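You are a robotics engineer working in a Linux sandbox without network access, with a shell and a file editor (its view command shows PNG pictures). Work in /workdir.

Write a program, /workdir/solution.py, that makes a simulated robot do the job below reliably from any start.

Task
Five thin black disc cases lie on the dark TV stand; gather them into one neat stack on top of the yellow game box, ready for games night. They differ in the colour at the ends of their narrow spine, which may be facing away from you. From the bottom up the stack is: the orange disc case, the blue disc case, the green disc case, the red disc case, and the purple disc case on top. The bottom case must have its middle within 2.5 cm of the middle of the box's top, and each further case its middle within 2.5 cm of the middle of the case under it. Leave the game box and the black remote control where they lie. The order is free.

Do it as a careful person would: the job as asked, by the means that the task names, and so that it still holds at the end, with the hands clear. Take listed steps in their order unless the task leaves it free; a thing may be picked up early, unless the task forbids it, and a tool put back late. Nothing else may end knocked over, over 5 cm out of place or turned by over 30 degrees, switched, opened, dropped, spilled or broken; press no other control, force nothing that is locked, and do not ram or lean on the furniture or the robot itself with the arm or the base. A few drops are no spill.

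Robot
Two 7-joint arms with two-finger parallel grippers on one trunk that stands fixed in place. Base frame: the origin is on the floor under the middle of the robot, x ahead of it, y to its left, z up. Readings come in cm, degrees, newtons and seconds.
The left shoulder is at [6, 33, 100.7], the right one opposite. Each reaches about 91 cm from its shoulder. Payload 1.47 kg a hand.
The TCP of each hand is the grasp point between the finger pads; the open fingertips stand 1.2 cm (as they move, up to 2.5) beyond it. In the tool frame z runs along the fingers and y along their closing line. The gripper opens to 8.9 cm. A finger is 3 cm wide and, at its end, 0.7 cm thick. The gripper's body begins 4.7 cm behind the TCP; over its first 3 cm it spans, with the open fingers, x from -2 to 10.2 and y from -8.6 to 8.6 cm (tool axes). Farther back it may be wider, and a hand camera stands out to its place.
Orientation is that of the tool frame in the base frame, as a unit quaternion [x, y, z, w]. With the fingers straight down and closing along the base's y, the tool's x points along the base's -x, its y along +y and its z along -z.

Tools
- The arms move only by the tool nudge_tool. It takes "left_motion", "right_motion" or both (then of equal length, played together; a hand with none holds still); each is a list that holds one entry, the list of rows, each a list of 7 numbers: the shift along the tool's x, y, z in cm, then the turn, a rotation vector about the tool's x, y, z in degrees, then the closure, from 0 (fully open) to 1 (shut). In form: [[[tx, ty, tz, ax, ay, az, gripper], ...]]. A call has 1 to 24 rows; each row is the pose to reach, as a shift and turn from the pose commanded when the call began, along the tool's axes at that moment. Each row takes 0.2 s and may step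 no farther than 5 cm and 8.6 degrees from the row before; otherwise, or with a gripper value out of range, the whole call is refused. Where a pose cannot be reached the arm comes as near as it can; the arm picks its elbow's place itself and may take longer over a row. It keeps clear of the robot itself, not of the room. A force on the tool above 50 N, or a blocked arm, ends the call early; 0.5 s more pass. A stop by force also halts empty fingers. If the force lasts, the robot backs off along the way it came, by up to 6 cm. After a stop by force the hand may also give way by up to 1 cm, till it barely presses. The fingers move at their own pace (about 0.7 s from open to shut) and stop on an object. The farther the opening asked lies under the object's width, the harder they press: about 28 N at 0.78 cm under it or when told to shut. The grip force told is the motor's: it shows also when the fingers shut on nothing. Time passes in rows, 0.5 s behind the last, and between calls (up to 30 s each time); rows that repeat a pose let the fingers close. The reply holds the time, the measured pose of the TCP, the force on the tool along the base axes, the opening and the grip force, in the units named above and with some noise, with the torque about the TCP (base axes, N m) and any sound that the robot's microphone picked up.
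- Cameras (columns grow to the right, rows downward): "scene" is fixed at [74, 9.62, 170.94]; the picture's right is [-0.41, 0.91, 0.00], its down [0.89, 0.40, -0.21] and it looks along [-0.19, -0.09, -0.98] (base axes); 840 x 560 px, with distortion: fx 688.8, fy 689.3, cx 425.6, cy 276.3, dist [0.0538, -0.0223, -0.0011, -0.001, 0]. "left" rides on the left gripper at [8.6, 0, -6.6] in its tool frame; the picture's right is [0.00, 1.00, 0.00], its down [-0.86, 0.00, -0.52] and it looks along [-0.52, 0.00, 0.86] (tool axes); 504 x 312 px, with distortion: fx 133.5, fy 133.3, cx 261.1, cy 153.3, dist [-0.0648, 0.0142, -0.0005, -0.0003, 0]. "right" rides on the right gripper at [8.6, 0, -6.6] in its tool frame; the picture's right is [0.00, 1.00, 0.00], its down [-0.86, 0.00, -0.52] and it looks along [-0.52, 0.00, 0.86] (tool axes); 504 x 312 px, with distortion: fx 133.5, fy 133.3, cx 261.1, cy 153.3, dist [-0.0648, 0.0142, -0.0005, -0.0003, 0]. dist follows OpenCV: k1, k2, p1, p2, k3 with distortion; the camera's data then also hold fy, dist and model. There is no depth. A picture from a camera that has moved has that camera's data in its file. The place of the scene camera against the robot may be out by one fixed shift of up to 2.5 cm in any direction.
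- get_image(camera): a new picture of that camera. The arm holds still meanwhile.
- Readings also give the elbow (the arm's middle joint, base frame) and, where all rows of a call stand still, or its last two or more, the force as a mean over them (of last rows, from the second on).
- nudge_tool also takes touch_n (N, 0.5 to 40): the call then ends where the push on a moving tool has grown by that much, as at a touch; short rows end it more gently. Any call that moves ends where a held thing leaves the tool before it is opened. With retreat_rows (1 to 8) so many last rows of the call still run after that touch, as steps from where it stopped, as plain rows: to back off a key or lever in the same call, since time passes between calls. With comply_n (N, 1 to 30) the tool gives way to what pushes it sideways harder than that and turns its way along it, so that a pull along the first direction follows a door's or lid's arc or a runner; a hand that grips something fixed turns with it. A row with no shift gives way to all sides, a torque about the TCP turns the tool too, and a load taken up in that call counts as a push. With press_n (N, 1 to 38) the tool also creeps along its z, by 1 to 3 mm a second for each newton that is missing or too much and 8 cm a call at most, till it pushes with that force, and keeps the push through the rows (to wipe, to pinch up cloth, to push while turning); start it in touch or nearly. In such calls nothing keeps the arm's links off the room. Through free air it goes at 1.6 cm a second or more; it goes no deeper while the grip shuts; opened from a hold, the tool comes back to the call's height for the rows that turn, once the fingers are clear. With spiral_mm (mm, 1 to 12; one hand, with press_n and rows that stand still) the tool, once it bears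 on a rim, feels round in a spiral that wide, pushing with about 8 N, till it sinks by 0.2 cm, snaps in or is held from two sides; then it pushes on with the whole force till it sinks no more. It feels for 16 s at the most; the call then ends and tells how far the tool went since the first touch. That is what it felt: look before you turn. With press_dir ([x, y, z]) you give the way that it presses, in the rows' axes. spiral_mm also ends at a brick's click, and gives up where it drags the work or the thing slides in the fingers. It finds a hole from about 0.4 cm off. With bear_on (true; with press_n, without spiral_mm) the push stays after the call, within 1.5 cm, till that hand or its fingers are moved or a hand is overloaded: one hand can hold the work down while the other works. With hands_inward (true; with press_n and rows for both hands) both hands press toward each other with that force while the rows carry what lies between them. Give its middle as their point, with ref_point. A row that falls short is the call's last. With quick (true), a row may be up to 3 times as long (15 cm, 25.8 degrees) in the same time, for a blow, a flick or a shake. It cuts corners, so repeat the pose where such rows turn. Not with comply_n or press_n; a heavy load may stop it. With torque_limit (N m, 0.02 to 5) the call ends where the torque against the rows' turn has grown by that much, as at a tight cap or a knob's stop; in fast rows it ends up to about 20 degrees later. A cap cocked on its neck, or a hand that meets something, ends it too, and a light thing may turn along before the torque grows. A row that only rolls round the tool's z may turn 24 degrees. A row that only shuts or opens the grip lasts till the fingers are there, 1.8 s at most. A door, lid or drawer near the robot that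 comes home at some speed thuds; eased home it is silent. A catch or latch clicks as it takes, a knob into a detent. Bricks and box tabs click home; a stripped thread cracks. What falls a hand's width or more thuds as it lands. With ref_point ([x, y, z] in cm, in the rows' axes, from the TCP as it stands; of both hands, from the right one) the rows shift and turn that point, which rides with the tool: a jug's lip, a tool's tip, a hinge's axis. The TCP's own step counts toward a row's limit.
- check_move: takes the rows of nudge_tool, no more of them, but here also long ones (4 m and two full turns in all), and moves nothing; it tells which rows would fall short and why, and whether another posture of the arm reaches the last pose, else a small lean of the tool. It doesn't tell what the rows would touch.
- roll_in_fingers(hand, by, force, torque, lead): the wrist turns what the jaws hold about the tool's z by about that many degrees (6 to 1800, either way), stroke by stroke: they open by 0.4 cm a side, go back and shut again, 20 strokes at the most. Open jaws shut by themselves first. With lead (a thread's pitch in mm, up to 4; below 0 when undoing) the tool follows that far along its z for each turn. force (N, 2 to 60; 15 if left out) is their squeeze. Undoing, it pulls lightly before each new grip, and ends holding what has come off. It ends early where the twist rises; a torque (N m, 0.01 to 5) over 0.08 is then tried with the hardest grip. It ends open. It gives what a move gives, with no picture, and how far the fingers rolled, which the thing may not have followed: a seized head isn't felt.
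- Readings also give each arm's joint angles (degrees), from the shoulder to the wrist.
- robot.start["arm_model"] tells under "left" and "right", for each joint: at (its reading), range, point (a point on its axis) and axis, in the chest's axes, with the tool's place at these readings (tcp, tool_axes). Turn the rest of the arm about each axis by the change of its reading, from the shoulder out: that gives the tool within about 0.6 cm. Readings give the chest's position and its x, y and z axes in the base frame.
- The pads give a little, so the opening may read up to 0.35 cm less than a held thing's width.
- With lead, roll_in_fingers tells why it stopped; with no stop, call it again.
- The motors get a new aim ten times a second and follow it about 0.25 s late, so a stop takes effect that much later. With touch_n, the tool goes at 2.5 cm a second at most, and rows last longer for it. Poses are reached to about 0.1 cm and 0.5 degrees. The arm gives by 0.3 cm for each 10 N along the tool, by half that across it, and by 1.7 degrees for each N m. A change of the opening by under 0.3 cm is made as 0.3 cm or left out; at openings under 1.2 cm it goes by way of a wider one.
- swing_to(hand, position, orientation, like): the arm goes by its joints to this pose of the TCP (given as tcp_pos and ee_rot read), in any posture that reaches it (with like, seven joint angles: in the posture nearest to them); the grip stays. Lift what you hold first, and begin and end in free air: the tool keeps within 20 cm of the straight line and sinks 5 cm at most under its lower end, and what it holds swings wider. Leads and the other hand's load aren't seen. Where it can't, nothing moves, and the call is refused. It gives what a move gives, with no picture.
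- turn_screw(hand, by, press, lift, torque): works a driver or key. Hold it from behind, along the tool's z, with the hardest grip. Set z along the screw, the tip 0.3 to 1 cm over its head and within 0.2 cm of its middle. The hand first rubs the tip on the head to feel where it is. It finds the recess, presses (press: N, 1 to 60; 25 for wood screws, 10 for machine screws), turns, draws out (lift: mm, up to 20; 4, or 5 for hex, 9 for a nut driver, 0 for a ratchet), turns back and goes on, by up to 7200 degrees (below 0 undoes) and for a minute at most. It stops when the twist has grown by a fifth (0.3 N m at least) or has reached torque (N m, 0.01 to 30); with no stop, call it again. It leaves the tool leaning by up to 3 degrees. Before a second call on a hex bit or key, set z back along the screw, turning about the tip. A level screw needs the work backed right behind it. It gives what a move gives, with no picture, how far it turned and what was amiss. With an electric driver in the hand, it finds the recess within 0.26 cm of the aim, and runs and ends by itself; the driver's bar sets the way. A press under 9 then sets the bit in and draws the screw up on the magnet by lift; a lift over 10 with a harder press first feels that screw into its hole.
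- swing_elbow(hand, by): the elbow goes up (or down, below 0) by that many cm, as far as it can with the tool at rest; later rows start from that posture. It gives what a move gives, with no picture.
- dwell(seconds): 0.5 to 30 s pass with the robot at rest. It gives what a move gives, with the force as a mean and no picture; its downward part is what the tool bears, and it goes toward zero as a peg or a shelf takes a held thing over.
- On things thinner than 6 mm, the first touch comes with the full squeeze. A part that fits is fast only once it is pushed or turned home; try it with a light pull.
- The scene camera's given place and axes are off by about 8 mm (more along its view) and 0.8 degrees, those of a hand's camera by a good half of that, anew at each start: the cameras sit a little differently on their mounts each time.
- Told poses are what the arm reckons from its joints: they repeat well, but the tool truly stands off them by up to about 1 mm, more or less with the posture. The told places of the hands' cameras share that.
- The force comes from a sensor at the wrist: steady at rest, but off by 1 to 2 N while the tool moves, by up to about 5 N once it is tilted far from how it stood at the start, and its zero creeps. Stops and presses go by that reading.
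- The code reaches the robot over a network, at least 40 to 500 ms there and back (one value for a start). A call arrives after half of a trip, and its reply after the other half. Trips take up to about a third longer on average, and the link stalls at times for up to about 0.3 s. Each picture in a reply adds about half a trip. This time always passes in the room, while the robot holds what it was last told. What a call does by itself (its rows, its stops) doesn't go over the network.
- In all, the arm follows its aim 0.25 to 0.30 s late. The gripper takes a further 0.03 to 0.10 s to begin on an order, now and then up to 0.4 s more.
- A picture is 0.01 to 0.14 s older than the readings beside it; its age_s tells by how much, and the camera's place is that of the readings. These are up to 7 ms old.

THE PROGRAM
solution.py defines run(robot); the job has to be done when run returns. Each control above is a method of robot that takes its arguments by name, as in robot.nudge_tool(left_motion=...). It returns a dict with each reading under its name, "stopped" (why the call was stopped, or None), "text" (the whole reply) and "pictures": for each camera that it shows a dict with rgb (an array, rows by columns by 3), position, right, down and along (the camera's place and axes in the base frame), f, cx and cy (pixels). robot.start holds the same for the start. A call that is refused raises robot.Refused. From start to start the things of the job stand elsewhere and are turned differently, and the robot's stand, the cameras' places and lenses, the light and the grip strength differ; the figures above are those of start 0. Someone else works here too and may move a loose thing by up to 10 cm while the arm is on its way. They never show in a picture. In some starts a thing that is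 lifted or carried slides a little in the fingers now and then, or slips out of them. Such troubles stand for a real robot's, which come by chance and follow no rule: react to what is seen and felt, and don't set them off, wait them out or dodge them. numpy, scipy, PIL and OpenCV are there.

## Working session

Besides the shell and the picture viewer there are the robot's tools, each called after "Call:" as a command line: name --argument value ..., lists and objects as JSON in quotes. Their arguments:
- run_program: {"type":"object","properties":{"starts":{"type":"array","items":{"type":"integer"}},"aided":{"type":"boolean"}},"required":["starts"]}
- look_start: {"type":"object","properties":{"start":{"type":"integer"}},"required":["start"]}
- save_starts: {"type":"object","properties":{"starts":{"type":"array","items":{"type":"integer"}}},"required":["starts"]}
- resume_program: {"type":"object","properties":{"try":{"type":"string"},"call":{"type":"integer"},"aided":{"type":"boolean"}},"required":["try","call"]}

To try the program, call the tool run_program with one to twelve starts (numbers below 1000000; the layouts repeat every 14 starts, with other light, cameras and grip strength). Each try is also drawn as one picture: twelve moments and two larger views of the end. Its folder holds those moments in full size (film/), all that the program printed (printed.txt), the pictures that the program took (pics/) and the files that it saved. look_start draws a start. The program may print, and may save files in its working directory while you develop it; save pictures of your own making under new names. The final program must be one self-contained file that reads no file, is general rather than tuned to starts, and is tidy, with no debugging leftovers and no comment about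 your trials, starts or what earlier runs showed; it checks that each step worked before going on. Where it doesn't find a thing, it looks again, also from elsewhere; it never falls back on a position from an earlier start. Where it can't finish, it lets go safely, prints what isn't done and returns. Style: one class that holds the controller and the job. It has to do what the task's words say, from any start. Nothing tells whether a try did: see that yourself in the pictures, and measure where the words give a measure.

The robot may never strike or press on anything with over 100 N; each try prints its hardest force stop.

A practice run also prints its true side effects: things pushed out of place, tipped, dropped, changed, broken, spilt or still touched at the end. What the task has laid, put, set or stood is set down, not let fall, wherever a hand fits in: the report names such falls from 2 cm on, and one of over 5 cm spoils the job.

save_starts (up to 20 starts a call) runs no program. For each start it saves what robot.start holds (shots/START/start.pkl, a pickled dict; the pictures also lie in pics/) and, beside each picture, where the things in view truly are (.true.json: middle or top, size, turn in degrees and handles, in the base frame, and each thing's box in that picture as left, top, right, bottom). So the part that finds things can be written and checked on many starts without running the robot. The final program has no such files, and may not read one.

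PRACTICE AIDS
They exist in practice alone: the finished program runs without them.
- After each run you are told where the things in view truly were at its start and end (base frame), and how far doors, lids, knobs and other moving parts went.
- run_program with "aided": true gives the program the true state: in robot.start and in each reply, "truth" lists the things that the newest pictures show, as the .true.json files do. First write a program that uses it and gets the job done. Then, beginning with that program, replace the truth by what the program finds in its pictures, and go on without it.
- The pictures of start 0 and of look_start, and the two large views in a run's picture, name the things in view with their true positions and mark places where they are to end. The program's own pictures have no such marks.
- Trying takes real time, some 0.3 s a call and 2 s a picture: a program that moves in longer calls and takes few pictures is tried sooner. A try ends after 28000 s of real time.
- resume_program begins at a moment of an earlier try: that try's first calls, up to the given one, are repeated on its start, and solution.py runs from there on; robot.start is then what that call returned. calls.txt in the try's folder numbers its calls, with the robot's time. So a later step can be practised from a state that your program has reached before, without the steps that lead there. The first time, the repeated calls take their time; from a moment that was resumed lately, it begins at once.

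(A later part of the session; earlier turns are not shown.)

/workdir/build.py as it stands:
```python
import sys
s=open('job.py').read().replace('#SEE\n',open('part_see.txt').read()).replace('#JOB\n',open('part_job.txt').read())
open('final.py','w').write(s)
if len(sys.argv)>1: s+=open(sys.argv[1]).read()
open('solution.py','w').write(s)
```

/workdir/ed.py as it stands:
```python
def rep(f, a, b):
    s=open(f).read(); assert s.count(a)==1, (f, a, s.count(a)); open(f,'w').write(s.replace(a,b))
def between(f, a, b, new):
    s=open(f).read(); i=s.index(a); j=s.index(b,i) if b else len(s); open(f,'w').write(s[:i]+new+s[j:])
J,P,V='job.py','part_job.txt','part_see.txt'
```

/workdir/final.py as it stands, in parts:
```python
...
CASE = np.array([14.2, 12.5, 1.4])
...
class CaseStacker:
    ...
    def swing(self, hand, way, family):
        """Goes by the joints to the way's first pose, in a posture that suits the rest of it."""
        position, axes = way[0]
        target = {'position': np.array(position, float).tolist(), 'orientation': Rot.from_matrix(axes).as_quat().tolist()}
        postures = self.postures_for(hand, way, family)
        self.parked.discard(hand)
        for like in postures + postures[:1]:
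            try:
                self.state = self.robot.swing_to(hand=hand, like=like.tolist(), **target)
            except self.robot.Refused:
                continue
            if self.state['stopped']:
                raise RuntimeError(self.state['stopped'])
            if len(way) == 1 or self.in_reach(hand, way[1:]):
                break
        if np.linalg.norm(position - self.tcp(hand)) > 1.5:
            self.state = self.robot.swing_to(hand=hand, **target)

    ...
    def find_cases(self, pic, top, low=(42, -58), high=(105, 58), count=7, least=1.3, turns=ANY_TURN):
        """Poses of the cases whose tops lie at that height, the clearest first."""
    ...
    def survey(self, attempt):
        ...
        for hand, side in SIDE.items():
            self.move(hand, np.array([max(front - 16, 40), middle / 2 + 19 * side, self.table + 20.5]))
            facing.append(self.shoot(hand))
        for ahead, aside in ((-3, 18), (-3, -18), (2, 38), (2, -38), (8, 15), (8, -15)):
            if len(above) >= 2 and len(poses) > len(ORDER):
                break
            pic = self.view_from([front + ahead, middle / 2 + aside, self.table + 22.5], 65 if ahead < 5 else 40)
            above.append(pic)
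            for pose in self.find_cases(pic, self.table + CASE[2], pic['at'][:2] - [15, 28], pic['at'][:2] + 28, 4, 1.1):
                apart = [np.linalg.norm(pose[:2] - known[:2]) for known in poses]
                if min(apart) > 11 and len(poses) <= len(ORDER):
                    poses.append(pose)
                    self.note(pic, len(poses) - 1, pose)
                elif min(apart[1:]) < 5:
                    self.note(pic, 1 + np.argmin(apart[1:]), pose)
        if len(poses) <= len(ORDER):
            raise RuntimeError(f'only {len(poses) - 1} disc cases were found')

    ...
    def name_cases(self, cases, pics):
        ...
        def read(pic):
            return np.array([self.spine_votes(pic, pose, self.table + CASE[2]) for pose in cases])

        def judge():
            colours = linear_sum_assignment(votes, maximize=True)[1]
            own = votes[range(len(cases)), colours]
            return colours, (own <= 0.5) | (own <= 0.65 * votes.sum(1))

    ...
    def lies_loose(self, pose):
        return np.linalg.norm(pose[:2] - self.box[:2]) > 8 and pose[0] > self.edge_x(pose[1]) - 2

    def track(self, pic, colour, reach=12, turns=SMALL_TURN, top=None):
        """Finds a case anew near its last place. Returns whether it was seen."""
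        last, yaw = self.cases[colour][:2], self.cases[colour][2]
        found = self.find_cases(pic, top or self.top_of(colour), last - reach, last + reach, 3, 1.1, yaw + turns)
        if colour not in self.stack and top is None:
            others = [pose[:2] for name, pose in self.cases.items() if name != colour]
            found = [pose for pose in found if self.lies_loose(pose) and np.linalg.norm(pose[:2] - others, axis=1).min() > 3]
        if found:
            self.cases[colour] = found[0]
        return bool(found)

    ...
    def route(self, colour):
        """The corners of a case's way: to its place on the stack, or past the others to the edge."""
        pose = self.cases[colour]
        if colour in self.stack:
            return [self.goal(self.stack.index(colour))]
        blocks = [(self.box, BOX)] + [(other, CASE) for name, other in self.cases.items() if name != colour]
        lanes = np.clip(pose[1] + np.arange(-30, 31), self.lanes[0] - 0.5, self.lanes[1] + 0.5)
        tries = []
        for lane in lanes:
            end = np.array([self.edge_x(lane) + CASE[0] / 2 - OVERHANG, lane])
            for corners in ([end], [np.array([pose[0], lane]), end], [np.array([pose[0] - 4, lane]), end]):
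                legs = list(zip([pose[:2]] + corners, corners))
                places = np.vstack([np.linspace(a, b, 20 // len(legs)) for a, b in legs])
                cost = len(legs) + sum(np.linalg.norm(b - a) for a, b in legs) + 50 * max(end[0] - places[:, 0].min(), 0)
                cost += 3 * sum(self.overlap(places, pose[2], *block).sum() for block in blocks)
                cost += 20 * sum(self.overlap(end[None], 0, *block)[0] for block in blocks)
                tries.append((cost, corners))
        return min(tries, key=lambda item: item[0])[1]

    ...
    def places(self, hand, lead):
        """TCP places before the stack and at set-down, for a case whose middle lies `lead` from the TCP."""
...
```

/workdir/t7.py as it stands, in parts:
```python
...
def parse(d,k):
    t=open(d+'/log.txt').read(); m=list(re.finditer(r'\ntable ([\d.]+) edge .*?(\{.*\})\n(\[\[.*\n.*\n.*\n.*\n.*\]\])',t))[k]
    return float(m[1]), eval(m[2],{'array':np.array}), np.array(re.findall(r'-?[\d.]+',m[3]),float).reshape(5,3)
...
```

```bash
cd /workdir && python3 - <<'E'
from ed import *
rep(P,"(own <= 0.5) | (own <= 0.65 * votes.sum(1))","own < np.maximum(0.35, 0.65 * votes.sum(1))")
rep(J,'''        target = {'position': np.array(position, float).tolist(), 'orientation': Rot.from_matrix(axes).as_quat().tolist()}
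''','''        target = {'position': position.tolist(), 'orientation': Rot.from_matrix(axes).as_quat().tolist()}
''')
rep(P,'''            for pose in self.find_cases(pic, self.table + CASE[2], pic['at'][:2] - [15, 28], pic['at'][:2] + 28, 4, 1.1):
''','''            below = pic['at'][:2]
            for pose in self.find_cases(pic, self.table + CASE[2], below - [15, 28], below + 28, 4, 1.1):
''')
rep(P,'''            found = [pose for pose in found if self.lies_loose(pose) and np.linalg.norm(pose[:2] - others, axis=1).min() > 3]
''','''            found = [pose for pose in found
                     if self.lies_loose(pose) and np.linalg.norm(pose[:2] - others, axis=1).min() > 3]
''')
rep(P,'''                cost = len(legs) + sum(np.linalg.norm(b - a) for a, b in legs) + 50 * max(end[0] - places[:, 0].min(), 0)
''','''                cost = sum(1 + np.linalg.norm(b - a) for a, b in legs) + 50 * max(end[0] - places[:, 0].min(), 0)
''')
E
python3 build.py && awk 'length>120{print FNR": "length}' final.py; python3 -m pyflakes solution.py 2>&1 | head; sed -n '/# ---- Sliding a case/,$p' solution.py
```

```text
python3.13: No module named pyflakes
    # ---- Sliding a case with the fingertips ----

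    def overhang(self, pose):
        return self.edge_x(pose[1]) - pose[0] + CASE[0] / 2

    @staticmethod
    def skew(pose):
        return (pose[2] + 90) % 180 - 90

    def can_be_pinched(self, pose):
        return abs(self.overhang(pose) - OVERHANG) < 0.75 and abs(self.skew(pose)) < 7

    def overlap(self, places, yaw, other, size):
        """How deep a case at each of these places would cut into another block."""
        mine, theirs = self.sides(yaw), self.sides(other[2])
        axes = np.vstack([mine, theirs])
        reach = np.abs(axes @ mine.T) @ CASE[:2] / 2 + np.abs(axes @ theirs.T) @ size[:2] / 2
        return np.maximum(np.min(reach + 0.4 - np.abs((places - other[:2]) @ axes.T), axis=1), 0)

    def route(self, colour):
        """The corners of a case's way: to its place on the stack, or past the others to the edge."""
        pose = self.cases[colour]
        if colour in self.stack:
            return [self.goal(self.stack.index(colour))]
        blocks = [(self.box, BOX)] + [(other, CASE) for name, other in self.cases.items() if name != colour]
        lanes = np.clip(pose[1] + np.arange(-30, 31), self.lanes[0] - 0.5, self.lanes[1] + 0.5)
        tries = []
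        for lane in lanes:
            end = np.array([self.edge_x(lane) + CASE[0] / 2 - OVERHANG, lane])
            for corners in ([end], [np.array([pose[0], lane]), end], [np.array([pose[0] - 4, lane]), end]):
                legs = list(zip([pose[:2]] + corners, corners))
                places = np.vstack([np.linspace(a, b, 20 // len(legs)) for a, b in legs])
                cost = sum(1 + np.linalg.norm(b - a) for a, b in legs) + 50 * max(end[0] - places[:, 0].min(), 0)
                cost += 3 * sum(self.overlap(places, pose[2], *block).sum() for block in blocks)
                cost += 20 * sum(self.overlap(end[None], 0, *block)[0] for block in blocks)
                tries.append((cost, corners))
        return min(tries, key=lambda item: item[0])[1]

    def press_point(self, colour, pitch):
        """Where the TCP goes so that the tips bear on a well supported part of the case."""
        middle = self.cases[colour][:2]
        if colour in self.stack:
            middle = (middle + self.route(colour)[0]) / 2
        return middle + [1.5 if pitch > 50 else -2, 0]

    def feel(self, hand, aim, lowest):
        """Goes down at that place until the fingertips bear lightly. Returns whether they do."""
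        touched = self.move(hand, np.r_[aim, lowest], step=0.3, touch=3)
        if touched:
            self.move(hand, self.tcp(hand) - [0, 0, 0.2])
        return touched

    def recount(self, hand):
        """Takes the number of stacked cases from the height at which the fingertips bear on the stack."""
        count = round((self.tcp(hand)[2] - PRESS_HEIGHT - self.table - BOX[2]) / CASE[2])
        if count != len(self.stack):
            self.stack = ORDER[:max(count, 0)]
            raise RuntimeError(f'the stack is felt to hold {count} cases')

    def press(self, hand, colour, axes, pitch):
        """Sets both fingertips lightly on a case, following a loose one if it has been moved."""
        expected = self.top_of(colour) + PRESS_HEIGHT
        hover = max(self.table + 15, expected + 5)
        for _ in range(5):
            aim = self.press_point(colour, pitch)
            self.move(hand, np.r_[aim, hover], axes, grip=SPREAD)
            touched = self.move(hand, np.r_[aim, expected + 4], axes, step=1, touch=4)
            if colour in self.stack:
                self.feel(hand, aim, expected - 3.5)
                self.recount(hand)
                return
            if not touched and not self.track(self.shoot(hand), colour):
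                self.move(hand, np.r_[aim, hover + 3], axes)
                if not self.track(self.shoot(hand), colour, 15, ANY_TURN) and pitch > 50:
                    raise RuntimeError(f'the {colour} case is not where it was')
            if np.linalg.norm(self.press_point(colour, pitch) - aim) < 1 and self.feel(hand, aim, expected - 0.8):
                higher = self.tcp(hand)[2] - expected
                if not self.felt and pitch > 50 and abs(higher) < 0.75:
                    self.table, self.felt = self.table + higher, True
                return
            self.move(hand, np.r_[aim, hover], axes)
        raise RuntimeError(f'the fingertips found no hold on the {colour} case')

    def lay_flat(self, hand, colour):
        """Draws a case that leans on something toward the edge, bit by bit, till it lies flat."""
        flat = self.top_of(colour) + PRESS_HEIGHT
        for _ in range(12):
            if self.tcp(hand)[2] < flat + 0.75 or self.overhang(self.cases[colour]) > OVERHANG - 1:
                break
            self.move(hand, self.tcp(hand) - [1, 0, 0])
            self.cases[colour] = self.cases[colour] - [1, 0, 0]
            self.feel(hand, self.tcp(hand)[:2], flat - 0.8)

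    def slide(self, colour):
        """Slides a case along its route, and turns it toward square, under the fingertips."""
        pose = self.cases[colour]
        hand = self.hand_for(pose[1])
        pitch = 65 if pose[0] < 69 else 30
        heading = np.clip(self.skew(pose), -40, 40) / 2 * (abs(self.skew(pose)) > 3)
        axes, end_axes = self.frame(pitch, heading=heading), self.frame(pitch, heading=-heading)
        aim, height = self.press_point(colour, pitch), self.top_of(colour) + PRESS_HEIGHT
        way = [(np.array([45 if pitch > 50 else 55, 0.8 * pose[1], self.table + 22]), axes),
               (np.r_[aim, max(self.table + 15, height + 5)], axes), (np.r_[aim, height], axes)]
        way += [(np.r_[corner + aim - pose[:2], height], end_axes) for corner in self.route(colour)]
        self.swing(hand, way + [(way[-1][0] + [-3, 0, 6], end_axes)], STEEP)
        self.press(hand, colour, axes, pitch)
        self.lay_flat(hand, colour)

        corners = self.route(colour)
        lever = (self.tcp(hand)[:2] - self.cases[colour][:2]) @ self.sides(-2 * heading)
        for corner in corners:
            self.move(hand, np.r_[corner + lever, self.tcp(hand)[2]], end_axes, step=1.5)
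        self.cases[colour] = np.r_[corners[-1], self.cases[colour][2] - 2 * heading]
        self.move(hand, self.tcp(hand) + [0, 0, 2], end_axes)
        self.move(hand, np.r_[corners[-1] - [3 if pitch > 50 else 9, 0], self.table + 18.5], self.frame(pitch))
        seen = colour in self.stack or self.track(self.shoot(hand), colour, turns=ANY_TURN if heading else SMALL_TURN)
        self.withdraw(hand)
        if not seen and not self.search(colour):
            raise RuntimeError(f'the {colour} case cannot be found')

    # ---- Carrying a case ----

    def setback(self, hand, aside):
        """How far short of its goal the next case is set down, for the hand to clear what is below.

        `aside` is how far left of the case's middle the fingers hold it.
        """
        layer = len(self.stack)
        goal, (pose, size) = self.goal(layer), self.support(layer)
        spots = np.stack(np.meshgrid(np.linspace(-0.5, 0.5, 49), np.linspace(-0.5, 0.5, 25)), -1).reshape(-1, 2)
        x, y = (pose[:2] + (spots * size[:2]) @ self.sides(pose[2]) - goal - [0, aside]).T
        outward = y * SIDE[hand]
        room = np.r_[x[np.abs(y) < 2], x[(outward > -3) & (outward < 11)] + 7]
        return max(0, BITE - CASE[0] / 2 + 0.7 - room.min(initial=9))

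    def check_colour(self, pic, colour):
        """Renames two cases, and raises, if this spine plainly has another loose case's colour."""
        votes = self.spine_votes(pic, self.cases[colour], self.top_of(colour))
        shown = ORDER[np.argmax(votes)]
        if shown != colour and shown not in self.stack and votes.max() > max(0.4, 0.8 * votes.sum()):
            self.cases[colour], self.cases[shown] = self.cases[shown], self.cases[colour]
            raise RuntimeError(f'the case taken for {colour} is {shown}')

    def pinch(self, colour):
        """Takes an overhanging case by its faces and lifts it. Returns the hand."""
        hand = self.hand_for(self.cases[colour][1])
        aside = min(np.arange(-3.5, 3.6, 0.5), key=lambda a: self.setback(hand, a) + 0.3 * abs(a))

        def grasp():
            pose = self.cases[colour]
            front = pose[0] - CASE[0] / 2 - aside * np.tan(np.radians(self.skew(pose)))
            tips = min(front + BITE, self.edge_x(pose[1] + aside) - 0.8)
            return np.array([tips - TIP, pose[1] + aside, self.table + CASE[2] / 2])

        flat, carrying, entering = self.level(hand), self.level(hand, 4), self.level(hand, 16)
        at, (before, down) = grasp(), self.places(hand, np.array([CASE[0] / 2 - BITE + TIP, -aside]))
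        way = [(np.array([at[0] + 4, 0.7 * at[1], self.table + 18]), self.level(hand, 5)),
               (at + [-3.5, 0, 7], self.level(hand, 12)), (at + [-3.5, 0, 0.8], self.level(hand, 24)),
               (at + [-1, 0, 0.4], entering), (at, flat), (at + [0, 0, 7], flat), (before, carrying), (down, carrying)]
        self.swing(hand, way, LEVEL)
        self.move(hand, *way[1], grip=READY)
        self.move(hand, *way[2], step=2)
        self.track(self.shoot('scene'), colour)
        self.check_colour(self.shoot(hand), colour)
        if np.linalg.norm(grasp() - at) > 1.5 or abs(self.overhang(self.cases[colour]) - OVERHANG) > 1.1:
            raise RuntimeError(f'the {colour} case has been moved')
        at = (at + grasp()) / 2
        if self.move(hand, at + [-1, 0, 0.4], entering, step=1, touch=4) or self.move(hand, at, flat, step=1, touch=4):
            raise RuntimeError(f'the fingers met something at the {colour} case')
        self.set_grip(hand, SHUT)
        if not self.holds_case(hand):
            raise RuntimeError(f'the fingers missed the {colour} case')
        self.picked_at, lead = at, self.cases[colour] - np.r_[at[:2], 0]
        self.carry(hand, colour, lead, at + [0, 0, 7], flat, 2)
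        return hand

    def places(self, hand, lead):
        """TCP places before the stack and at set-down, for a case whose middle lies `lead` from the TCP."""
        layer = len(self.stack)
        top = self.table + BOX[2] + layer * CASE[2]
        short = self.setback(hand, -lead[1]) + CASE[0] / 2 - BITE + TIP - lead[0]
        below, size = self.support(layer)
        borne = np.min(size[:2] / 2 / (np.abs(self.sides(below[2])[:, 0]) + 1e-6))
        x, y = self.goal(layer) - [np.clip(short, 0, borne - 2.3), 0] - lead[:2]
        return np.array([min(x - 12, self.edge_x(y) + 4), y, top + 3.2]), np.array([x, y, top + CASE[2] / 2 + 0.95])

    def carry(self, hand, colour, lead, position, axes, step, touch=None):
        """Moves with a case in the hand, keeping track of where it is."""
        try:
            self.move(hand, position, axes, step=step, touch=touch)
        finally:
            self.cases[colour] = lead + np.r_[self.tcp(hand)[:2], 0]
        if not self.holds_case(hand):
            raise RuntimeError(f'the {colour} case slipped out of the fingers')

    def lead_of(self, hand, colour, pic=None, reach=4):
        """The held case's pose from the TCP; found anew in a picture, as it may slide in the fingers."""
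        last = self.cases[colour]
        if pic and self.track(pic, colour, reach, top=self.tcp(hand)[2] + 0.25):
            if np.linalg.norm(self.cases[colour][:2] - last[:2]) > reach:
                self.cases[colour] = last
        return self.cases[colour] - np.r_[self.tcp(hand)[:2], 0]

    def set_down(self, hand, colour):
        """Lowers the held case onto the stack, a little short of its place."""
        axes = self.level(hand, 4)
        lead = self.lead_of(hand, colour)
        self.carry(hand, colour, lead, self.places(hand, lead)[0], axes, 3)
        pic = self.shoot('scene')
        self.track_box(pic)
        for below in self.stack[-1:]:
            if self.track(pic, below, 8) and self.misplaced(below, 2.3):
                raise RuntimeError(f'the {below} case has been moved')
        lead = self.lead_of(hand, colour, pic)
        self.carry(hand, colour, lead, self.places(hand, lead)[1] + [0, 0, 1.5], axes, 2)
        slid = self.lead_of(hand, colour, self.shoot('scene'), 1.8)
        if np.linalg.norm(slid[:2] - lead[:2]) > 0.5:
            lead = slid
            self.carry(hand, colour, lead, self.places(hand, lead)[1] + [0, 0, 1.5], axes, 1)
        self.carry(hand, colour, lead, self.places(hand, lead)[1], axes, 0.3, touch=3)

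    def let_go(self, hand, colour):
        """Opens, takes the lower finger down off the case, backs out and shuts on nothing."""
        axes = self.level(hand, 4)
        self.set_grip(hand, RELEASE)
        self.stack.append(colour)
        if self.move(hand, self.tcp(hand) - [0, 0, 0.7], axes, step=0.2, touch=3):
            self.move(hand, self.tcp(hand) + [0, 0, 0.2], axes)
        self.move(hand, self.tcp(hand) - [BITE + 2, 0, 0], axes, step=1.5)
        self.move(hand, self.tcp(hand) + [0, 0, 0.5], axes)
        self.set_grip(hand, SHUT)
        if self.holds_case(hand):
            raise RuntimeError(f'the {self.stack.pop()} case has come back with the fingers')

    def push_flush(self, hand, colour):
        """Pushes the top case home by its near side with shut fingertips."""
        axes, layer = self.level(hand, 10), len(self.stack) - 1
        end = np.array([self.goal(layer)[0] - CASE[0] / 2 - TIP, self.cases[colour][1], self.top_of(colour)])
        self.move(hand, np.r_[min(self.tcp(hand)[0], end[0] - 1), end[1:]], axes)
        self.move(hand, end, axes, step=0.6, touch=4)
        self.cases[colour][0] = max(self.cases[colour][0], self.tcp(hand)[0] + TIP + CASE[0] / 2)
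        self.move(hand, self.tcp(hand) + [-6, 0, 3], axes)
        self.move(hand, np.array([self.edge_x(end[1]) - 3, end[1] + 10 * SIDE[hand], self.table + 18]), axes)

    # ---- The job ----

    def misplaced(self, colour, by):
        """Whether a stacked case's middle lies farther than that off the middle below it."""
        return np.linalg.norm(self.cases[colour][:2] - self.support(self.stack.index(colour))[0][:2]) > by

    def needs_centring(self, colour):
        untidy = self.misplaced(colour, 1.7) or abs(self.skew(self.cases[colour])) > 15
        return self.misplaced(colour, 2.2) or untidy and self.centrings[colour] < 3

    def try_stack_for(self, colour):
        """Centres a lost case that may have fallen short onto the stack; the touch tells if it has."""
        if np.linalg.norm(self.cases[colour][:2] - self.box[:2]) > 15:
            raise RuntimeError(f'the {colour} case cannot be found')
        goal = self.goal(len(self.stack))
        self.stack.append(colour)
        self.cases[colour] = np.r_[goal - [5.5, 0], 0]
        if not self.track(self.shoot('scene'), colour, 4):
            self.cases[colour] = np.r_[goal, 0]
        self.slide(colour)

    def advance(self):
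        """Checks the stack and does the next step. Returns True once the job is seen to be done."""
        seen, loose = self.review()
        for colour in self.stack[-1:]:
            if colour not in seen and not self.search(colour):
                raise RuntimeError(f'the {colour} case cannot be found')
            in_doubt = loose + len(self.stack) > len(ORDER) and not self.centrings[colour]
            if in_doubt or self.needs_centring(colour):
                print(f'Feeling for the {colour} case and centring it.')
                self.centrings[colour] += 1
                self.slide(colour)
                return False
        if len(self.stack) == len(ORDER):
            return True
        colour = ORDER[len(self.stack)]
        if colour not in seen and not self.search(colour):
            self.try_stack_for(colour)
            return False
        for _ in range(6):
            if self.can_be_pinched(self.cases[colour]):
                hand = self.pinch(colour)
                self.set_down(hand, colour)
                self.let_go(hand, colour)
                self.push_flush(hand, colour)
                print(f'The {colour} case is on the stack.')
                return False
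            self.slide(colour)
        raise RuntimeError(f'the {colour} case would not slide to the edge')

    def recover(self):
        """Puts a held case back where it was taken, and draws the hands back."""
        for hand in sorted(set(SIDE) - self.parked):
            if self.holds_case(hand):
                above = np.r_[self.picked_at[:2], max(self.tcp(hand)[2] + 1, self.picked_at[2] + 7)]
                self.move(hand, np.r_[self.tcp(hand)[:2], above[2]], self.level(hand), step=2)
                self.move(hand, above, step=3)
                self.move(hand, self.picked_at, step=0.8, touch=4)
                self.cases[ORDER[len(self.stack)]] = np.r_[self.picked_at[:2] + [CASE[0] / 2 - BITE + TIP, 0], 0]
            self.set_grip(hand, READY)
            if self.edge is not None:
                self.withdraw(hand)

    def run(self):
        troubles = (RuntimeError, self.robot.Refused)
        done, setbacks = False, 0
        for _ in range(30):
            try:
                if setbacks:
                    self.recover()
                if not self.cases:
                    self.survey(setbacks)
                done, setbacks = self.advance(), 0
            except troubles as trouble:
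                print(f'Setback: {trouble}.')
                setbacks += 1
            if done or setbacks == 5:
                break
        try:
            if setbacks:
                self.recover()
            for hand in SIDE if self.cases else ():
                self.park(hand)
        except troubles as trouble:
            print(f'The hands could not be parked: {trouble}.')
        left = ORDER[len(self.stack):]
        if done:
            print('Done: all five cases are stacked on the box.')
        elif left:
            print(f"Not done: not stacked are {', '.join(left)}.")
        else:
            print('Not done: the top case is not seen in its place.')


def run(robot):
    CaseStacker(robot).run()
```

```bash
cd /workdir && python3 build.py && cmp solution.py final.py; wc -l solution.py && python3 -c "import ast;ast.parse(open('solution.py').read())" && grep -n "truth\|open(" solution.py | head
```

```text
952 solution.py
```

```bash
cd /workdir && cat solution.py | sed -n 1,480p
```

```text
"""Stacks five disc cases on the game box, in the order of their spine colours.

A case is too wide for the jaws, so it is first slid out over the stand's front edge with
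the fingertips, then pinched by its faces, set down just short of the stack and pushed flush.
Lengths are in cm, angles in degrees. A thing's pose is (x, y, yaw of its long side).
"""
import cv2
import numpy as np
from scipy.ndimage import gaussian_filter1d
from scipy.optimize import least_squares, linear_sum_assignment
from scipy.spatial.transform import Rotation as Rot

HUES = {'orange': 25, 'blue': 218, 'green': 131, 'red': 356, 'purple': 268}
ORDER = list(HUES)                      # from the bottom up
CASE = np.array([14.2, 12.5, 1.4])
BOX = np.array([24.0, 9.0, 5.0])
CAMERAS = ('scene', 'left', 'right')
SIDE = {'left': 1, 'right': -1}
ANY_TURN, SMALL_TURN = np.arange(-88, 90, 4), np.arange(-32, 33, 4)

TIP = 2.45                              # fingertips beyond the TCP, jaws nearly shut
PRESS_HEIGHT = 2.5                      # TCP above a face that the steep hand's tips touch
BITE = 3.2                              # how far the fingers reach over a case
OVERHANG = 4.2                          # how far a case is slid out over the edge
OPEN, SPREAD, READY, RELEASE, SHUT = 0.0, 0.3, 0.5, 0.6, 1.0

# Joint ranges in which postures are sought, for a steep hand and for a level one.
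STEEP = ([-60, 10, -70, 70, -60, -20, -60], [90, 80, 70, 150, 60, 60, 60])
LEVEL = ([-20, 20, -60, 70, -170, 30, -170], [100, 90, 60, 150, -100, 120, 170])


class CaseStacker:
    """The controller and the job. A step that didn't work raises RuntimeError."""

    def __init__(self, robot):
        self.robot = robot
        self.state = robot.start
        self.grip = {hand: OPEN for hand in SIDE}
        self.parked = set()
        self.fixes = {}                 # camera: shift and turn on its mount
        self.notes = []                 # outline points kept for the calibration
        self.table = None               # height of the stand's top
        self.felt = False               # whether that height has been touched
        self.edge = None                # its front edge: x as a polynomial in y
        self.lanes = None               # the stretch of that edge known to bear a case
        self.box = None
        self.cases = {}                 # colour: pose
        self.stack = []                 # colours on the box, from the bottom up
        self.picked_at = None           # where the latest case was pinched
        self.centrings = dict.fromkeys(ORDER, 0)

    # ---- Moving the arms ----

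    @staticmethod
    def frame(pitch, roll=0, heading=0):
        """Tool axes for fingers that point `pitch` below the horizon; at roll 0 the camera is on top."""
        pitch, roll, heading = np.radians([pitch, roll, heading])
        z = np.array([np.cos(heading) * np.cos(pitch), np.sin(heading) * np.cos(pitch), -np.sin(pitch)])
        left = np.array([-np.sin(heading), np.cos(heading), 0])
        x = np.cross(z, left) * np.cos(roll) + left * np.sin(roll)
        return np.stack([x, np.cross(z, x), z], 1)

    def level(self, hand, pitch=0):
        """Tool axes with one finger above the other and the camera on the outer side."""
        return self.frame(pitch, 90 * SIDE[hand])

    def tcp(self, hand):
        return np.array(self.state[hand + '_tcp_pos'], float)

    def tool_axes(self, hand):
        return Rot.from_quat(self.state[hand + '_ee_rot']).as_matrix()

    def holds_case(self, hand):
        return self.grip[hand] == SHUT and abs(self.state[hand + '_finger_gap'] - CASE[2]) < 0.45

    def offset(self, hand, position, axes):
        """A pose as a shift and a turn in the tool's present axes."""
        now = self.tool_axes(hand)
        return now.T @ (position - self.tcp(hand)), Rot.from_matrix(now.T @ axes).as_rotvec(degrees=True)

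    def move(self, hand, position, axes=None, grip=None, step=4.0, touch=None, exact=True):
        """Goes straight to a pose. Returns whether it ended in a touch of `touch` newtons."""
        if grip is not None:
            self.grip[hand] = grip
        axes = self.tool_axes(hand) if axes is None else axes
        options = {} if touch is None else {'touch_n': touch}
        self.parked.discard(hand)
        ahead, force = position - self.tcp(hand), np.array(self.state[hand + '_force'])
        for _ in range(5):
            shift, turn = self.offset(hand, position, axes)
            count = max(1, int(np.ceil(max(np.linalg.norm(shift) / step, np.linalg.norm(turn) / min(8, 4 * step)))))
            rows = np.array([[*shift * k / count, *turn * k / count, self.grip[hand]] for k in range(1, count + 1)])
            self.state = self.robot.nudge_tool(**{hand + '_motion': [rows[:24].tolist()]}, **options)
            stopped = self.state['stopped']
            if stopped and touch and 'as much as was asked' in stopped:
                return True
            if stopped:
                raise RuntimeError(stopped)
            if count <= 24:
                break
        if touch and (force - self.state[hand + '_force']) @ ahead > touch * np.linalg.norm(ahead):
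            return True
        if exact and np.linalg.norm(position - self.tcp(hand)) > 1.5:
            raise RuntimeError(f'the {hand} hand fell short of {np.round(position, 1)}')
        return False

    def set_grip(self, hand, grip):
        self.move(hand, self.tcp(hand), grip=grip)

    def joint_step(self, hand, angles, position, axes, damping=0.1):
        """One least-motion step toward a pose for many postures: new angles, pose errors, joint places."""
        model, count = self.robot.start['arm_model'][hand], len(angles)
        turn = np.tile(np.eye(3), (count, 1, 1))
        shift = np.tile(np.array(self.robot.start['chest position'], float), (count, 1))
        joints, spins = [], []
        for angle, zero, point, axis in zip(angles.T, model['at'], np.array(model['point']), np.array(model['axis'])):
            joints.append(turn @ point + shift)
            spins.append(turn @ axis)
            swing = Rot.from_rotvec(np.radians(angle - zero)[:, None] * axis / np.linalg.norm(axis)).as_matrix()
            shift = shift + np.einsum('bij,bj->bi', turn, point - swing @ point)
            turn = turn @ swing
        joints, spins = np.stack(joints, 1), np.stack(spins, 1)
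        tcp, tool = turn @ np.array(model['tcp']) + shift, turn @ np.array(model['tool_axes']).T
        error = np.c_[position - tcp, 20 * Rot.from_matrix(axes @ tool.transpose(0, 2, 1)).as_rotvec()]
        jacobian = np.concatenate([np.cross(spins, tcp[:, None] - joints), 20 * spins], 2)
        gram = jacobian.transpose(0, 2, 1) @ jacobian + damping * np.eye(6)
        change = np.degrees(jacobian @ np.linalg.solve(gram, error[..., None]))[..., 0]
        change *= np.minimum(1, 20 / (np.abs(change).max(1, keepdims=True) + 1e-9))
        return angles + change, np.linalg.norm(error, axis=1), joints

    def postures_for(self, hand, way, family):
        """Up to three unlike postures at the way's first pose from which straight moves follow it best."""
        low, high = np.array(self.robot.start['arm_model'][hand]['range']).T
        angles = np.random.default_rng(0).uniform(*family, (300, 7))
        for _ in range(30):
            angles, error, joints = self.joint_step(hand, angles, *way[0], damping=2)
            angles = np.clip(angles, low, high)
        angles = first = angles[error < 0.1]
        if not len(first):
            raise RuntimeError(f'the {hand} hand cannot reach {np.round(way[0][0], 1)}')
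        room = np.full(len(first), 40.0)
        for (start, start_axes), (end, end_axes) in zip(way, way[1:] + way[-1:]):
            shift, turn = np.subtract(end, start), Rot.from_matrix(end_axes @ start_axes.T).as_rotvec()
            count = int(max(np.linalg.norm(shift) / 2.5, np.degrees(np.linalg.norm(turn)) / 5)) + 1
            for part in np.arange(1, count + 1) / count:
                position, axes = start + part * shift, Rot.from_rotvec(part * turn).as_matrix() @ start_axes
                for _ in range(3):
                    angles, error, joints = self.joint_step(hand, angles, position, axes)
                to_limits = np.minimum(angles - low, high - angles).min(1)
                wrist_up = 8 * (joints[:, 5, 2] - position[2] - 2)
                elbow_up = 3 * (joints[:, 3, 2] - self.table - 20)
                elbow_out = 3 * (joints[:, 3, 1] * SIDE[hand] - 2)
                room = np.minimum.reduce([room, to_limits, wrist_up, elbow_up, elbow_out, 40 - 100 * error])
        postures = []
        for k in np.argsort(0.02 * np.abs(first - self.state[hand + '_joint angles']).sum(1) - room):
            if not postures or room[k] > 0 and np.abs(first[k] - postures).max(1).min() > 25:
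                postures.append(first[k])
        return postures[:3]

    def in_reach(self, hand, way):
        """Whether the robot's own check finds that the arm can follow a way from its present posture."""
        rows = [np.r_[(*self.offset(hand, *pose), self.grip[hand])].tolist() for pose in way]
        return 'fall short' not in self.robot.check_move(**{hand + '_motion': [rows]})['text']

    def swing(self, hand, way, family):
        """Goes by the joints to the way's first pose, in a posture that suits the rest of it."""
        position, axes = way[0]
        target = {'position': position.tolist(), 'orientation': Rot.from_matrix(axes).as_quat().tolist()}
        postures = self.postures_for(hand, way, family)
        self.parked.discard(hand)
        for like in postures + postures[:1]:
            try:
                self.state = self.robot.swing_to(hand=hand, like=like.tolist(), **target)
            except self.robot.Refused:
                continue
            if self.state['stopped']:
                raise RuntimeError(self.state['stopped'])
            if len(way) == 1 or self.in_reach(hand, way[1:]):
                break
        if np.linalg.norm(position - self.tcp(hand)) > 1.5:
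            self.state = self.robot.swing_to(hand=hand, **target)

    def park(self, hand):
        if hand not in self.parked:
            self.swing(hand, [(np.array([39, 40 * SIDE[hand], self.table + 25]), self.frame(65))], STEEP)
            self.parked.add(hand)

    def hand_for(self, y):
        """The hand on that side, with the other one parked out of its way."""
        hand, other = ('left', 'right') if y > 0 else ('right', 'left')
        self.park(other)
        return hand

    def withdraw(self, hand):
        """Takes an empty hand out from between things, up, and back to the front of the stand."""
        is_level = abs(self.tool_axes(hand)[2, 1]) > 0.7
        if is_level and self.tcp(hand)[2] < self.table + 5:
            back = min(3, self.tcp(hand)[0] - self.edge_x(self.tcp(hand)[1]) + 7)
            self.move(hand, self.tcp(hand) + [-back, 0, 0.8], self.level(hand, 24), step=2, exact=False)
        elif is_level and self.tcp(hand)[0] > self.edge_x(self.tcp(hand)[1]) + 5:
            self.move(hand, self.tcp(hand) - [5, 0, 0], step=2, exact=False)
        axes = self.level(hand, 10) if is_level else None
        x, y, z = self.tcp(hand)
        self.move(hand, np.array([x, y, max(z, self.table + 14)]), axes, exact=False)
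        self.move(hand, np.array([min(x, self.edge_x(y) - 2), np.clip(y, -35, 35), self.table + 19]), exact=False)

    # ---- Pictures ----

    def shoot(self, camera):
        """A new picture, with its corrected place and a `tone` layer of log brightness and two tints."""
        pic = dict(self.robot.get_image(camera=camera)['pictures'][camera], name=camera)
        pic['told'] = np.array(pic['position'], float), np.stack([pic['right'], pic['down'], pic['along']], 1)
        pic['at'], pic['axes'] = self.corrected(pic, self.fixes[camera])
        pic['rgb'] = np.asarray(pic['rgb'], np.float32)
        red, green, blue = np.moveaxis(np.log(pic['rgb'] + 8), -1, 0)
        pic['tone'] = np.dstack([(red + green + blue) / 6, red - blue, green - (red + blue) / 2])
        return pic

    @staticmethod
    def corrected(pic, fix):
        """The camera's place and axes after a shift and a turn on its mount."""
        at, axes = pic['told']
        return at + axes @ fix[:3], axes @ Rot.from_rotvec(fix[3:], degrees=True).as_matrix()

    @staticmethod
    def sample(pic, points, layer='tone'):
        """The picture's values at an array of points in the room; NaN out of view."""
        local = (points - pic['at']) @ pic['axes']
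        x, y = np.moveaxis(local[..., :2] / np.maximum(local[..., 2:], 1e-3), -1, 0)
        r2 = x * x + y * y
        k1, k2, p1, p2, k3 = pic.get('dist', np.zeros(5))
        gain = 1 + r2 * (k1 + r2 * (k2 + r2 * k3))
        u = pic['cx'] + pic['f'] * (x * gain + 2 * p1 * x * y + p2 * (r2 + 2 * x * x))
        v = pic['cy'] + pic.get('fy', pic['f']) * (y * gain + p1 * (r2 + 2 * y * y) + 2 * p2 * x * y)
        in_view = r2 < 1.3 * (pic['cx'] ** 2 + pic['cy'] ** 2) / pic['f'] ** 2
        maps = [np.where(in_view, a, -9).reshape(len(a), -1).astype(np.float32) for a in (u, v)]
        values = cv2.remap(pic[layer], *maps, cv2.INTER_LINEAR, borderValue=(np.nan,) * 4)
        return values.reshape(u.shape + (3,))

    @staticmethod
    def plane(xs, ys, z):
        return np.stack(np.broadcast_arrays(xs[:, None], ys, z), -1)

    @staticmethod
    def sides(yaw):
        """Unit vectors along a block's long and short side."""
        cos, sin = np.cos(np.radians(yaw)), np.sin(np.radians(yaw))
        return np.array([[cos, sin], [-sin, cos]])

    def crossings(self, pic, points, normal, reach, bright=False):
        """Near each point, the first clear change along the normal (or the end of a bright thing)."""
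        steps = np.arange(-reach - 0.3, reach + 0.31, 0.05)
        out, along = np.r_[normal, 0], np.array([-normal[1], normal[0], 0])
        grid = points[:, None, None] + steps[:, None, None] * out + np.linspace(-0.6, 0.6, 7)[:, None] * along
        slope = gaussian_filter1d(self.sample(pic, grid).mean(2), 2, axis=1, order=1)[:, 6:-6] / 0.05
        slope = -slope @ [2, 0, 2 / 3] if bright else np.linalg.norm(slope, axis=2)
        found = []
        for point, rise in zip(points, slope):
            if np.isfinite(rise).all():
                floor = max(0.8, rise.max()) if bright else max(0.15, 0.5 * rise.max())
                peaks = np.flatnonzero((rise[1:-1] >= floor) & (rise[1:-1] >= rise[:-2]) & (rise[1:-1] >= rise[2:]))
                found += [point + steps[i + 7] * out for i in peaks[:1]]
        return np.reshape(found, (-1, 3))

    def outline(self, pic, pose, size, top, reach):
        """Up to 36 edge points of a block: rows of x, y, z, its side's own normal and its half width."""
        rows, axes = [], self.sides(pose[2])
        for axis, sign in ((0, 1), (0, -1), (1, 1), (1, -1)):
            normal, half, length = sign * axes[axis], size[axis] / 2, size[1 - axis] / 2 - 1
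            middle = pose[:2] + half * normal
            shows_foot = size is BOX and (pic['at'][:2] - middle) @ normal > 0
            points = middle + np.linspace(-length, length, 9)[:, None] * axes[1 - axis]
            points = np.c_[points, np.full(9, top - size[2] * shows_foot)]
            for point in self.crossings(pic, points, normal, reach, bright=size is BOX):
                rows.append([*point, *sign * np.eye(2)[axis], half])
        return np.reshape(rows, (-1, 6))

    def misfit(self, pose, points, rows):
        return (((points[:, :2] - pose[:2]) @ self.sides(pose[2]).T) * rows[:, 3:5]).sum(1) - rows[:, 5]

    def fit(self, pic, pose, size, top, reaches=(0.9, 0.5)):
        """The pose near the given one that matches a block's outline, and the share of it that agrees."""
        for reach in reaches:
            rows, guess = self.outline(pic, pose, size, top, reach), pose
            pose = least_squares(lambda p: np.r_[self.misfit(p, rows, rows), (p - guess) * [0.1, 0.1, 0.01]],
                                 guess, loss='cauchy', f_scale=0.15).x
        return pose, np.sum(np.abs(self.misfit(pose, rows, rows)) < 0.25) / 36

    def scan(self, pic, top, low, high, count, turns):
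        """The best places, with their scores, for a plain dark grey rectangle of a case's size."""
        cell, rim = 0.25, 40
        grid = self.plane(*(np.arange(a - rim * cell, b + rim * cell, cell) for a, b in zip(low, high)), top)
        tone = self.sample(pic, grid)
        seen = cv2.erode(np.isfinite(tone[..., 0]).astype(np.float32), np.ones((7, 7), np.uint8))
        if not seen.any():
            return []
        tone = cv2.GaussianBlur(np.nan_to_num(tone), (0, 0), 1.2)
        gx, gy = (g * seen[..., None] for g in np.gradient(tone, axis=(0, 1)))
        xx, xy, yy = (gx * gx).sum(2), (gx * gy).sum(2), (gy * gy).sum(2)
        noise = 0.008 ** 2 + 5 * np.median((xx + yy)[seen > 0])
        span = np.arange(-rim, rim + 1) * cell
        offset = self.plane(span, span, 0)[..., :2]
        radius = np.linalg.norm(offset, axis=2)

        def mean(image, mask):
            mask = np.float32(mask / mask.sum())
            return cv2.filter2D(image * seen, -1, mask) / (cv2.filter2D(seen, -1, mask) + 1e-3)

        inner = radius < 5.3
        grain = sum(((g - cv2.GaussianBlur(g, (0, 0), 3)) ** 2).sum(2) for g in (gx, gy))    # blind to soft glare
        redness = mean(tone[..., 1], inner)
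        face = (0.15 - 1.5 * mean(grain / (grain + noise), inner) - 3 * np.maximum(redness - 0.1, 0)
                - 2 * np.maximum(mean(tone[..., 0], inner) - 2.45, 0)
                + 1.5 * np.clip(mean(tone[..., 1], radius > 8) - redness, -0.2, 0.12))
        edges, yaws = np.full(seen.shape, -9.0), np.zeros(seen.shape)
        for yaw in turns:
            u, v = np.moveaxis(np.abs(offset @ self.sides(yaw).T), -1, 0)
            ends = np.exp(-((u - CASE[0] / 2) / 0.25) ** 2) * (v < CASE[1] / 2)
            flanks = np.exp(-((v - CASE[1] / 2) / 0.25) ** 2) * (u < CASE[0] / 2)
            cos, sin = self.sides(2 * yaw)[0]
            lengthwise = np.float32(((xx - yy) * cos + 2 * xy * sin) / (xx + yy + noise))
            score = cv2.filter2D(lengthwise, -1, np.float32((ends - flanks) / (ends + flanks).sum()))
            yaws[score > edges] = yaw
            edges = np.maximum(edges, score)
        scores, places, yaws = (a[rim:-rim, rim:-rim] for a in (edges + face, grid[..., :2], yaws))
        found = []
        for _ in range(count):
            best = np.unravel_index(np.argmax(scores), scores.shape)
            found.append((np.r_[places[best], yaws[best]], float(scores[best])))
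            scores[np.linalg.norm(places - places[best], axis=2) < 7] = -9
        return found

    def find_cases(self, pic, top, low=(42, -58), high=(105, 58), count=7, least=1.3, turns=ANY_TURN):
        """Poses of the cases whose tops lie at that height, the clearest first."""
        found = []
        for guess, score in self.scan(pic, top, low, high, count, turns):
            if score > 0.4:
                pose, share = self.fit(pic, guess, CASE, top)
                if score + share > least:
                    found.append((score + share, pose))
        return [pose for _, pose in sorted(found, key=lambda item: -item[0])]

    @staticmethod
    def yellow(rgb):
        red, green, blue = np.moveaxis(rgb, -1, 0)
        vivid = np.minimum(red, green) - blue > np.maximum(35, 0.25 * green)
        return np.uint8(vivid & (green > 0.75 * red) & (green < 1.15 * red))

    def guess_height(self, pic):
        """The stand's height at which the box's outline in the scene camera has its true size."""
        heights = np.arange(44, 90, 2.0)
        shares = [self.find_box(pic, height)[1] for height in heights]
        return heights[np.argmax(gaussian_filter1d(shares, 1))]

    def find_box(self, pic, table):
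        """The box's pose and the share of its outline that agrees."""
        cell = 0.25
        grid = self.plane(np.arange(45, 115, cell), np.arange(-60, 60, cell), table + BOX[2])
        rgb = np.nan_to_num(self.sample(pic, grid, 'rgb'))
        yellow = cv2.morphologyEx(self.yellow(rgb), cv2.MORPH_OPEN, np.ones((3, 3), np.uint8))
        if yellow.sum() * cell ** 2 < 10:
            return None, 0
        bright = rgb[..., 1] > 0.9 * np.median(rgb[yellow > 0][:, 1])
        mask = np.float32(cv2.dilate(yellow, np.ones((25, 25), np.uint8)) * bright | yellow)
        span = np.arange(-56, 57) * cell
        offset = self.plane(span, span, 0)[..., :2]
        tries = []
        for yaw in range(0, 180, 5):
            inset = np.min(BOX[:2] / 2 - np.abs(offset @ self.sides(yaw).T), axis=2)
            score = cv2.filter2D(mask, -1, np.float32(1.0 * (inset > 0) - 0.5 * (inset > -1.5)))
            best = np.unravel_index(np.argmax(score), score.shape)
            tries.append((score[best], *grid[best][:2], yaw))
        return self.fit(pic, np.array(max(tries)[1:]), BOX, table + BOX[2], (1.5, 0.8, 0.5))

    def find_edge(self, pics, cases):
        """The stand's front edge: the line before the cases that all views show in the same place."""
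        ys = np.arange(cases[:, 1].min() - 5, cases[:, 1].max() + 5, 1.0)
        xs = np.arange(-25, -2, 0.1) + cases[:, 0].min()
        tries = []
        for slope in np.arange(-0.12, 0.121, 0.008):
            grid = self.plane(xs, ys, self.table) + np.outer(slope * ys, [1, 0, 0])
            score = np.ones(len(xs))
            for pic in pics:
                rise = np.nan_to_num(gaussian_filter1d(self.sample(pic, grid), 2, axis=0, order=1) / 0.1)
                rise = np.linalg.norm(gaussian_filter1d(rise, 1.5, axis=1), axis=2)
                score *= np.mean(rise / (rise + 0.4), axis=1)
            tries.append((score.max(), slope, xs[np.argmax(score)]))
        line = np.array(max(tries)[1:])
        ys = ys[np.abs(ys[:, None] - cases[:, 1]).min(1) > CASE[1] / 2 + 1]
        points = np.c_[np.polyval(line, ys), ys, np.full(len(ys), self.table)]
        points = np.vstack([self.crossings(pic, points, np.array([-1.0, 0]), 0.8) for pic in pics])
        if len(points) < 8:
            raise RuntimeError("the stand's front edge is not in sight")
        return least_squares(lambda p: np.r_[np.polyval(p, points[:, 1]) - points[:, 0], 0.1 * (p - line)],
                             line, loss='cauchy', f_scale=0.15).x

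    def spine_votes(self, pic, pose, top):
        """How much of each colour shows at both ends of a white label on the sides that face the camera."""
        votes, axes = np.zeros(len(HUES)), self.sides(pose[2])
        for axis, sign in ((0, 1), (0, -1), (1, 1), (1, -1)):
            normal, half = sign * axes[axis], CASE[1 - axis] / 2
            middle = np.r_[pose[:2] + normal * CASE[axis] / 2, top - CASE[2] / 2]
            view = pic['at'] - middle
            facing = view[:2] @ normal / np.linalg.norm(view)
            if facing < 0.25:
                continue
            along, up = np.arange(-half - 0.5, half + 0.51, 0.2), np.linspace(-1, 1, 15) * (0.9 + 0.6 / facing)
            grid = middle + along[:, None] * np.r_[axes[1 - axis], 0] + up[:, None, None] * np.array([0, 0, 1])
            rgb = np.nan_to_num(self.sample(pic, grid, 'rgb')) + 4
            label = np.abs(along) < half - 2.5
            white = np.percentile(rgb[:, label].min(2), 75, axis=1)
            beside = np.maximum(np.minimum.accumulate(white), np.minimum.accumulate(white[::-1])[::-1])
            row = 2 + np.argmax(gaussian_filter1d(white / beside, 1.2)[2:-2])
            if white[row] < 1.2 * beside[row]:
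                continue
            tint = np.float32(rgb[row] / np.percentile(rgb[row, label], 75, axis=0))
            hue, saturation, value = cv2.cvtColor(tint[None], cv2.COLOR_RGB2HSV)[0].T
            vivid = np.clip((saturation - 0.15) / 0.15, 0, 1) * (value > 0.45) * (value < 1.25)
            apart = (hue[:, None] - list(HUES.values()) + 180) % 360 - 180
            match = vivid[:, None] * np.exp(-(apart / 15) ** 2)
            votes += 2 * np.sqrt(match[along < 1.9 - half].mean(0) * match[along > half - 1.9].mean(0))
        return votes

    def note(self, pic, thing, pose):
        """Keeps the outline of a thing on the stand (0 is the box) for the calibration."""
        size = CASE if thing else BOX
        rows = self.outline(pic, pose, size, self.table + size[2], 0.7)
        self.notes.append((pic, thing, (rows[:, :3] - pic['at']) @ pic['axes'], rows[:, 2] - self.table, rows))

    def calibrate(self, poses):
        """Solves together for the cameras' mounting errors, the stand's height and the things' poses."""
        spread = np.array([[1.2] * 3 + [0.5] * 3, [0.27] * 6, [0.27] * 6])
        first = np.r_[np.ravel([self.fixes[camera] for camera in CAMERAS]), self.table, np.ravel(poses)]

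        def residuals(x):
            fixes, table, things = x[:18].reshape(3, 6), x[18], x[19:].reshape(-1, 3)
            parts = [np.ravel(fixes / spread), 0.01 * (x[18:] - first[18:])]
            for pic, thing, rays, heights, rows in self.notes:
                at, axes = self.corrected(pic, fixes[CAMERAS.index(pic['name'])])
                rays = rays @ axes.T
                points = at + rays * ((table + heights - at[2]) / rays[:, 2])[:, None]
                error = self.misfit(things[thing], points, rows) / 0.15
                parts.append(0.5 * error / (1 + error ** 2) ** 0.375)
            return np.concatenate(parts)

        x = least_squares(residuals, first, max_nfev=30).x
        self.fixes, self.table = dict(zip(CAMERAS, x[:18].reshape(3, 6))), x[18]
        return x[19:].reshape(-1, 3)

    # ---- Getting to know the scene ----

    def edge_x(self, y):
        return np.polyval(self.edge, y)

    def top_of(self, colour):
        """Height of a case's upper face."""
        if colour in self.stack:
            return self.table + BOX[2] + CASE[2] * (self.stack.index(colour) + 1)
        return self.table + CASE[2]

    def support(self, layer):
        """Pose and size of what bears that layer of the stack."""
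        return (self.cases[self.stack[layer - 1]], CASE) if layer else (self.box, BOX)

    def goal(self, layer):
        """Where a layer's middle belongs: over the box's middle, as near as the layer below allows."""
        below = self.support(layer)[0][:2]
        toward = self.box[:2] - below
        return below + toward * min(1, 0.8 / (np.linalg.norm(toward) + 1e-6))

    def view_from(self, position, pitch, heading=0):
        """A hand's picture with its TCP at that place, or as near to it as the arm gets."""
        hand = self.hand_for(position[1])
        way = [(np.array([45, 0.8 * position[1], self.table + 22]), self.frame(pitch)),
               (np.array(position, float), self.frame(pitch, heading=heading))]
        self.swing(hand, way, STEEP)
        self.move(hand, *way[1], grip=OPEN, exact=False)
        pic = self.shoot(hand)
        self.move(hand, *way[0], exact=False)
        return pic
```

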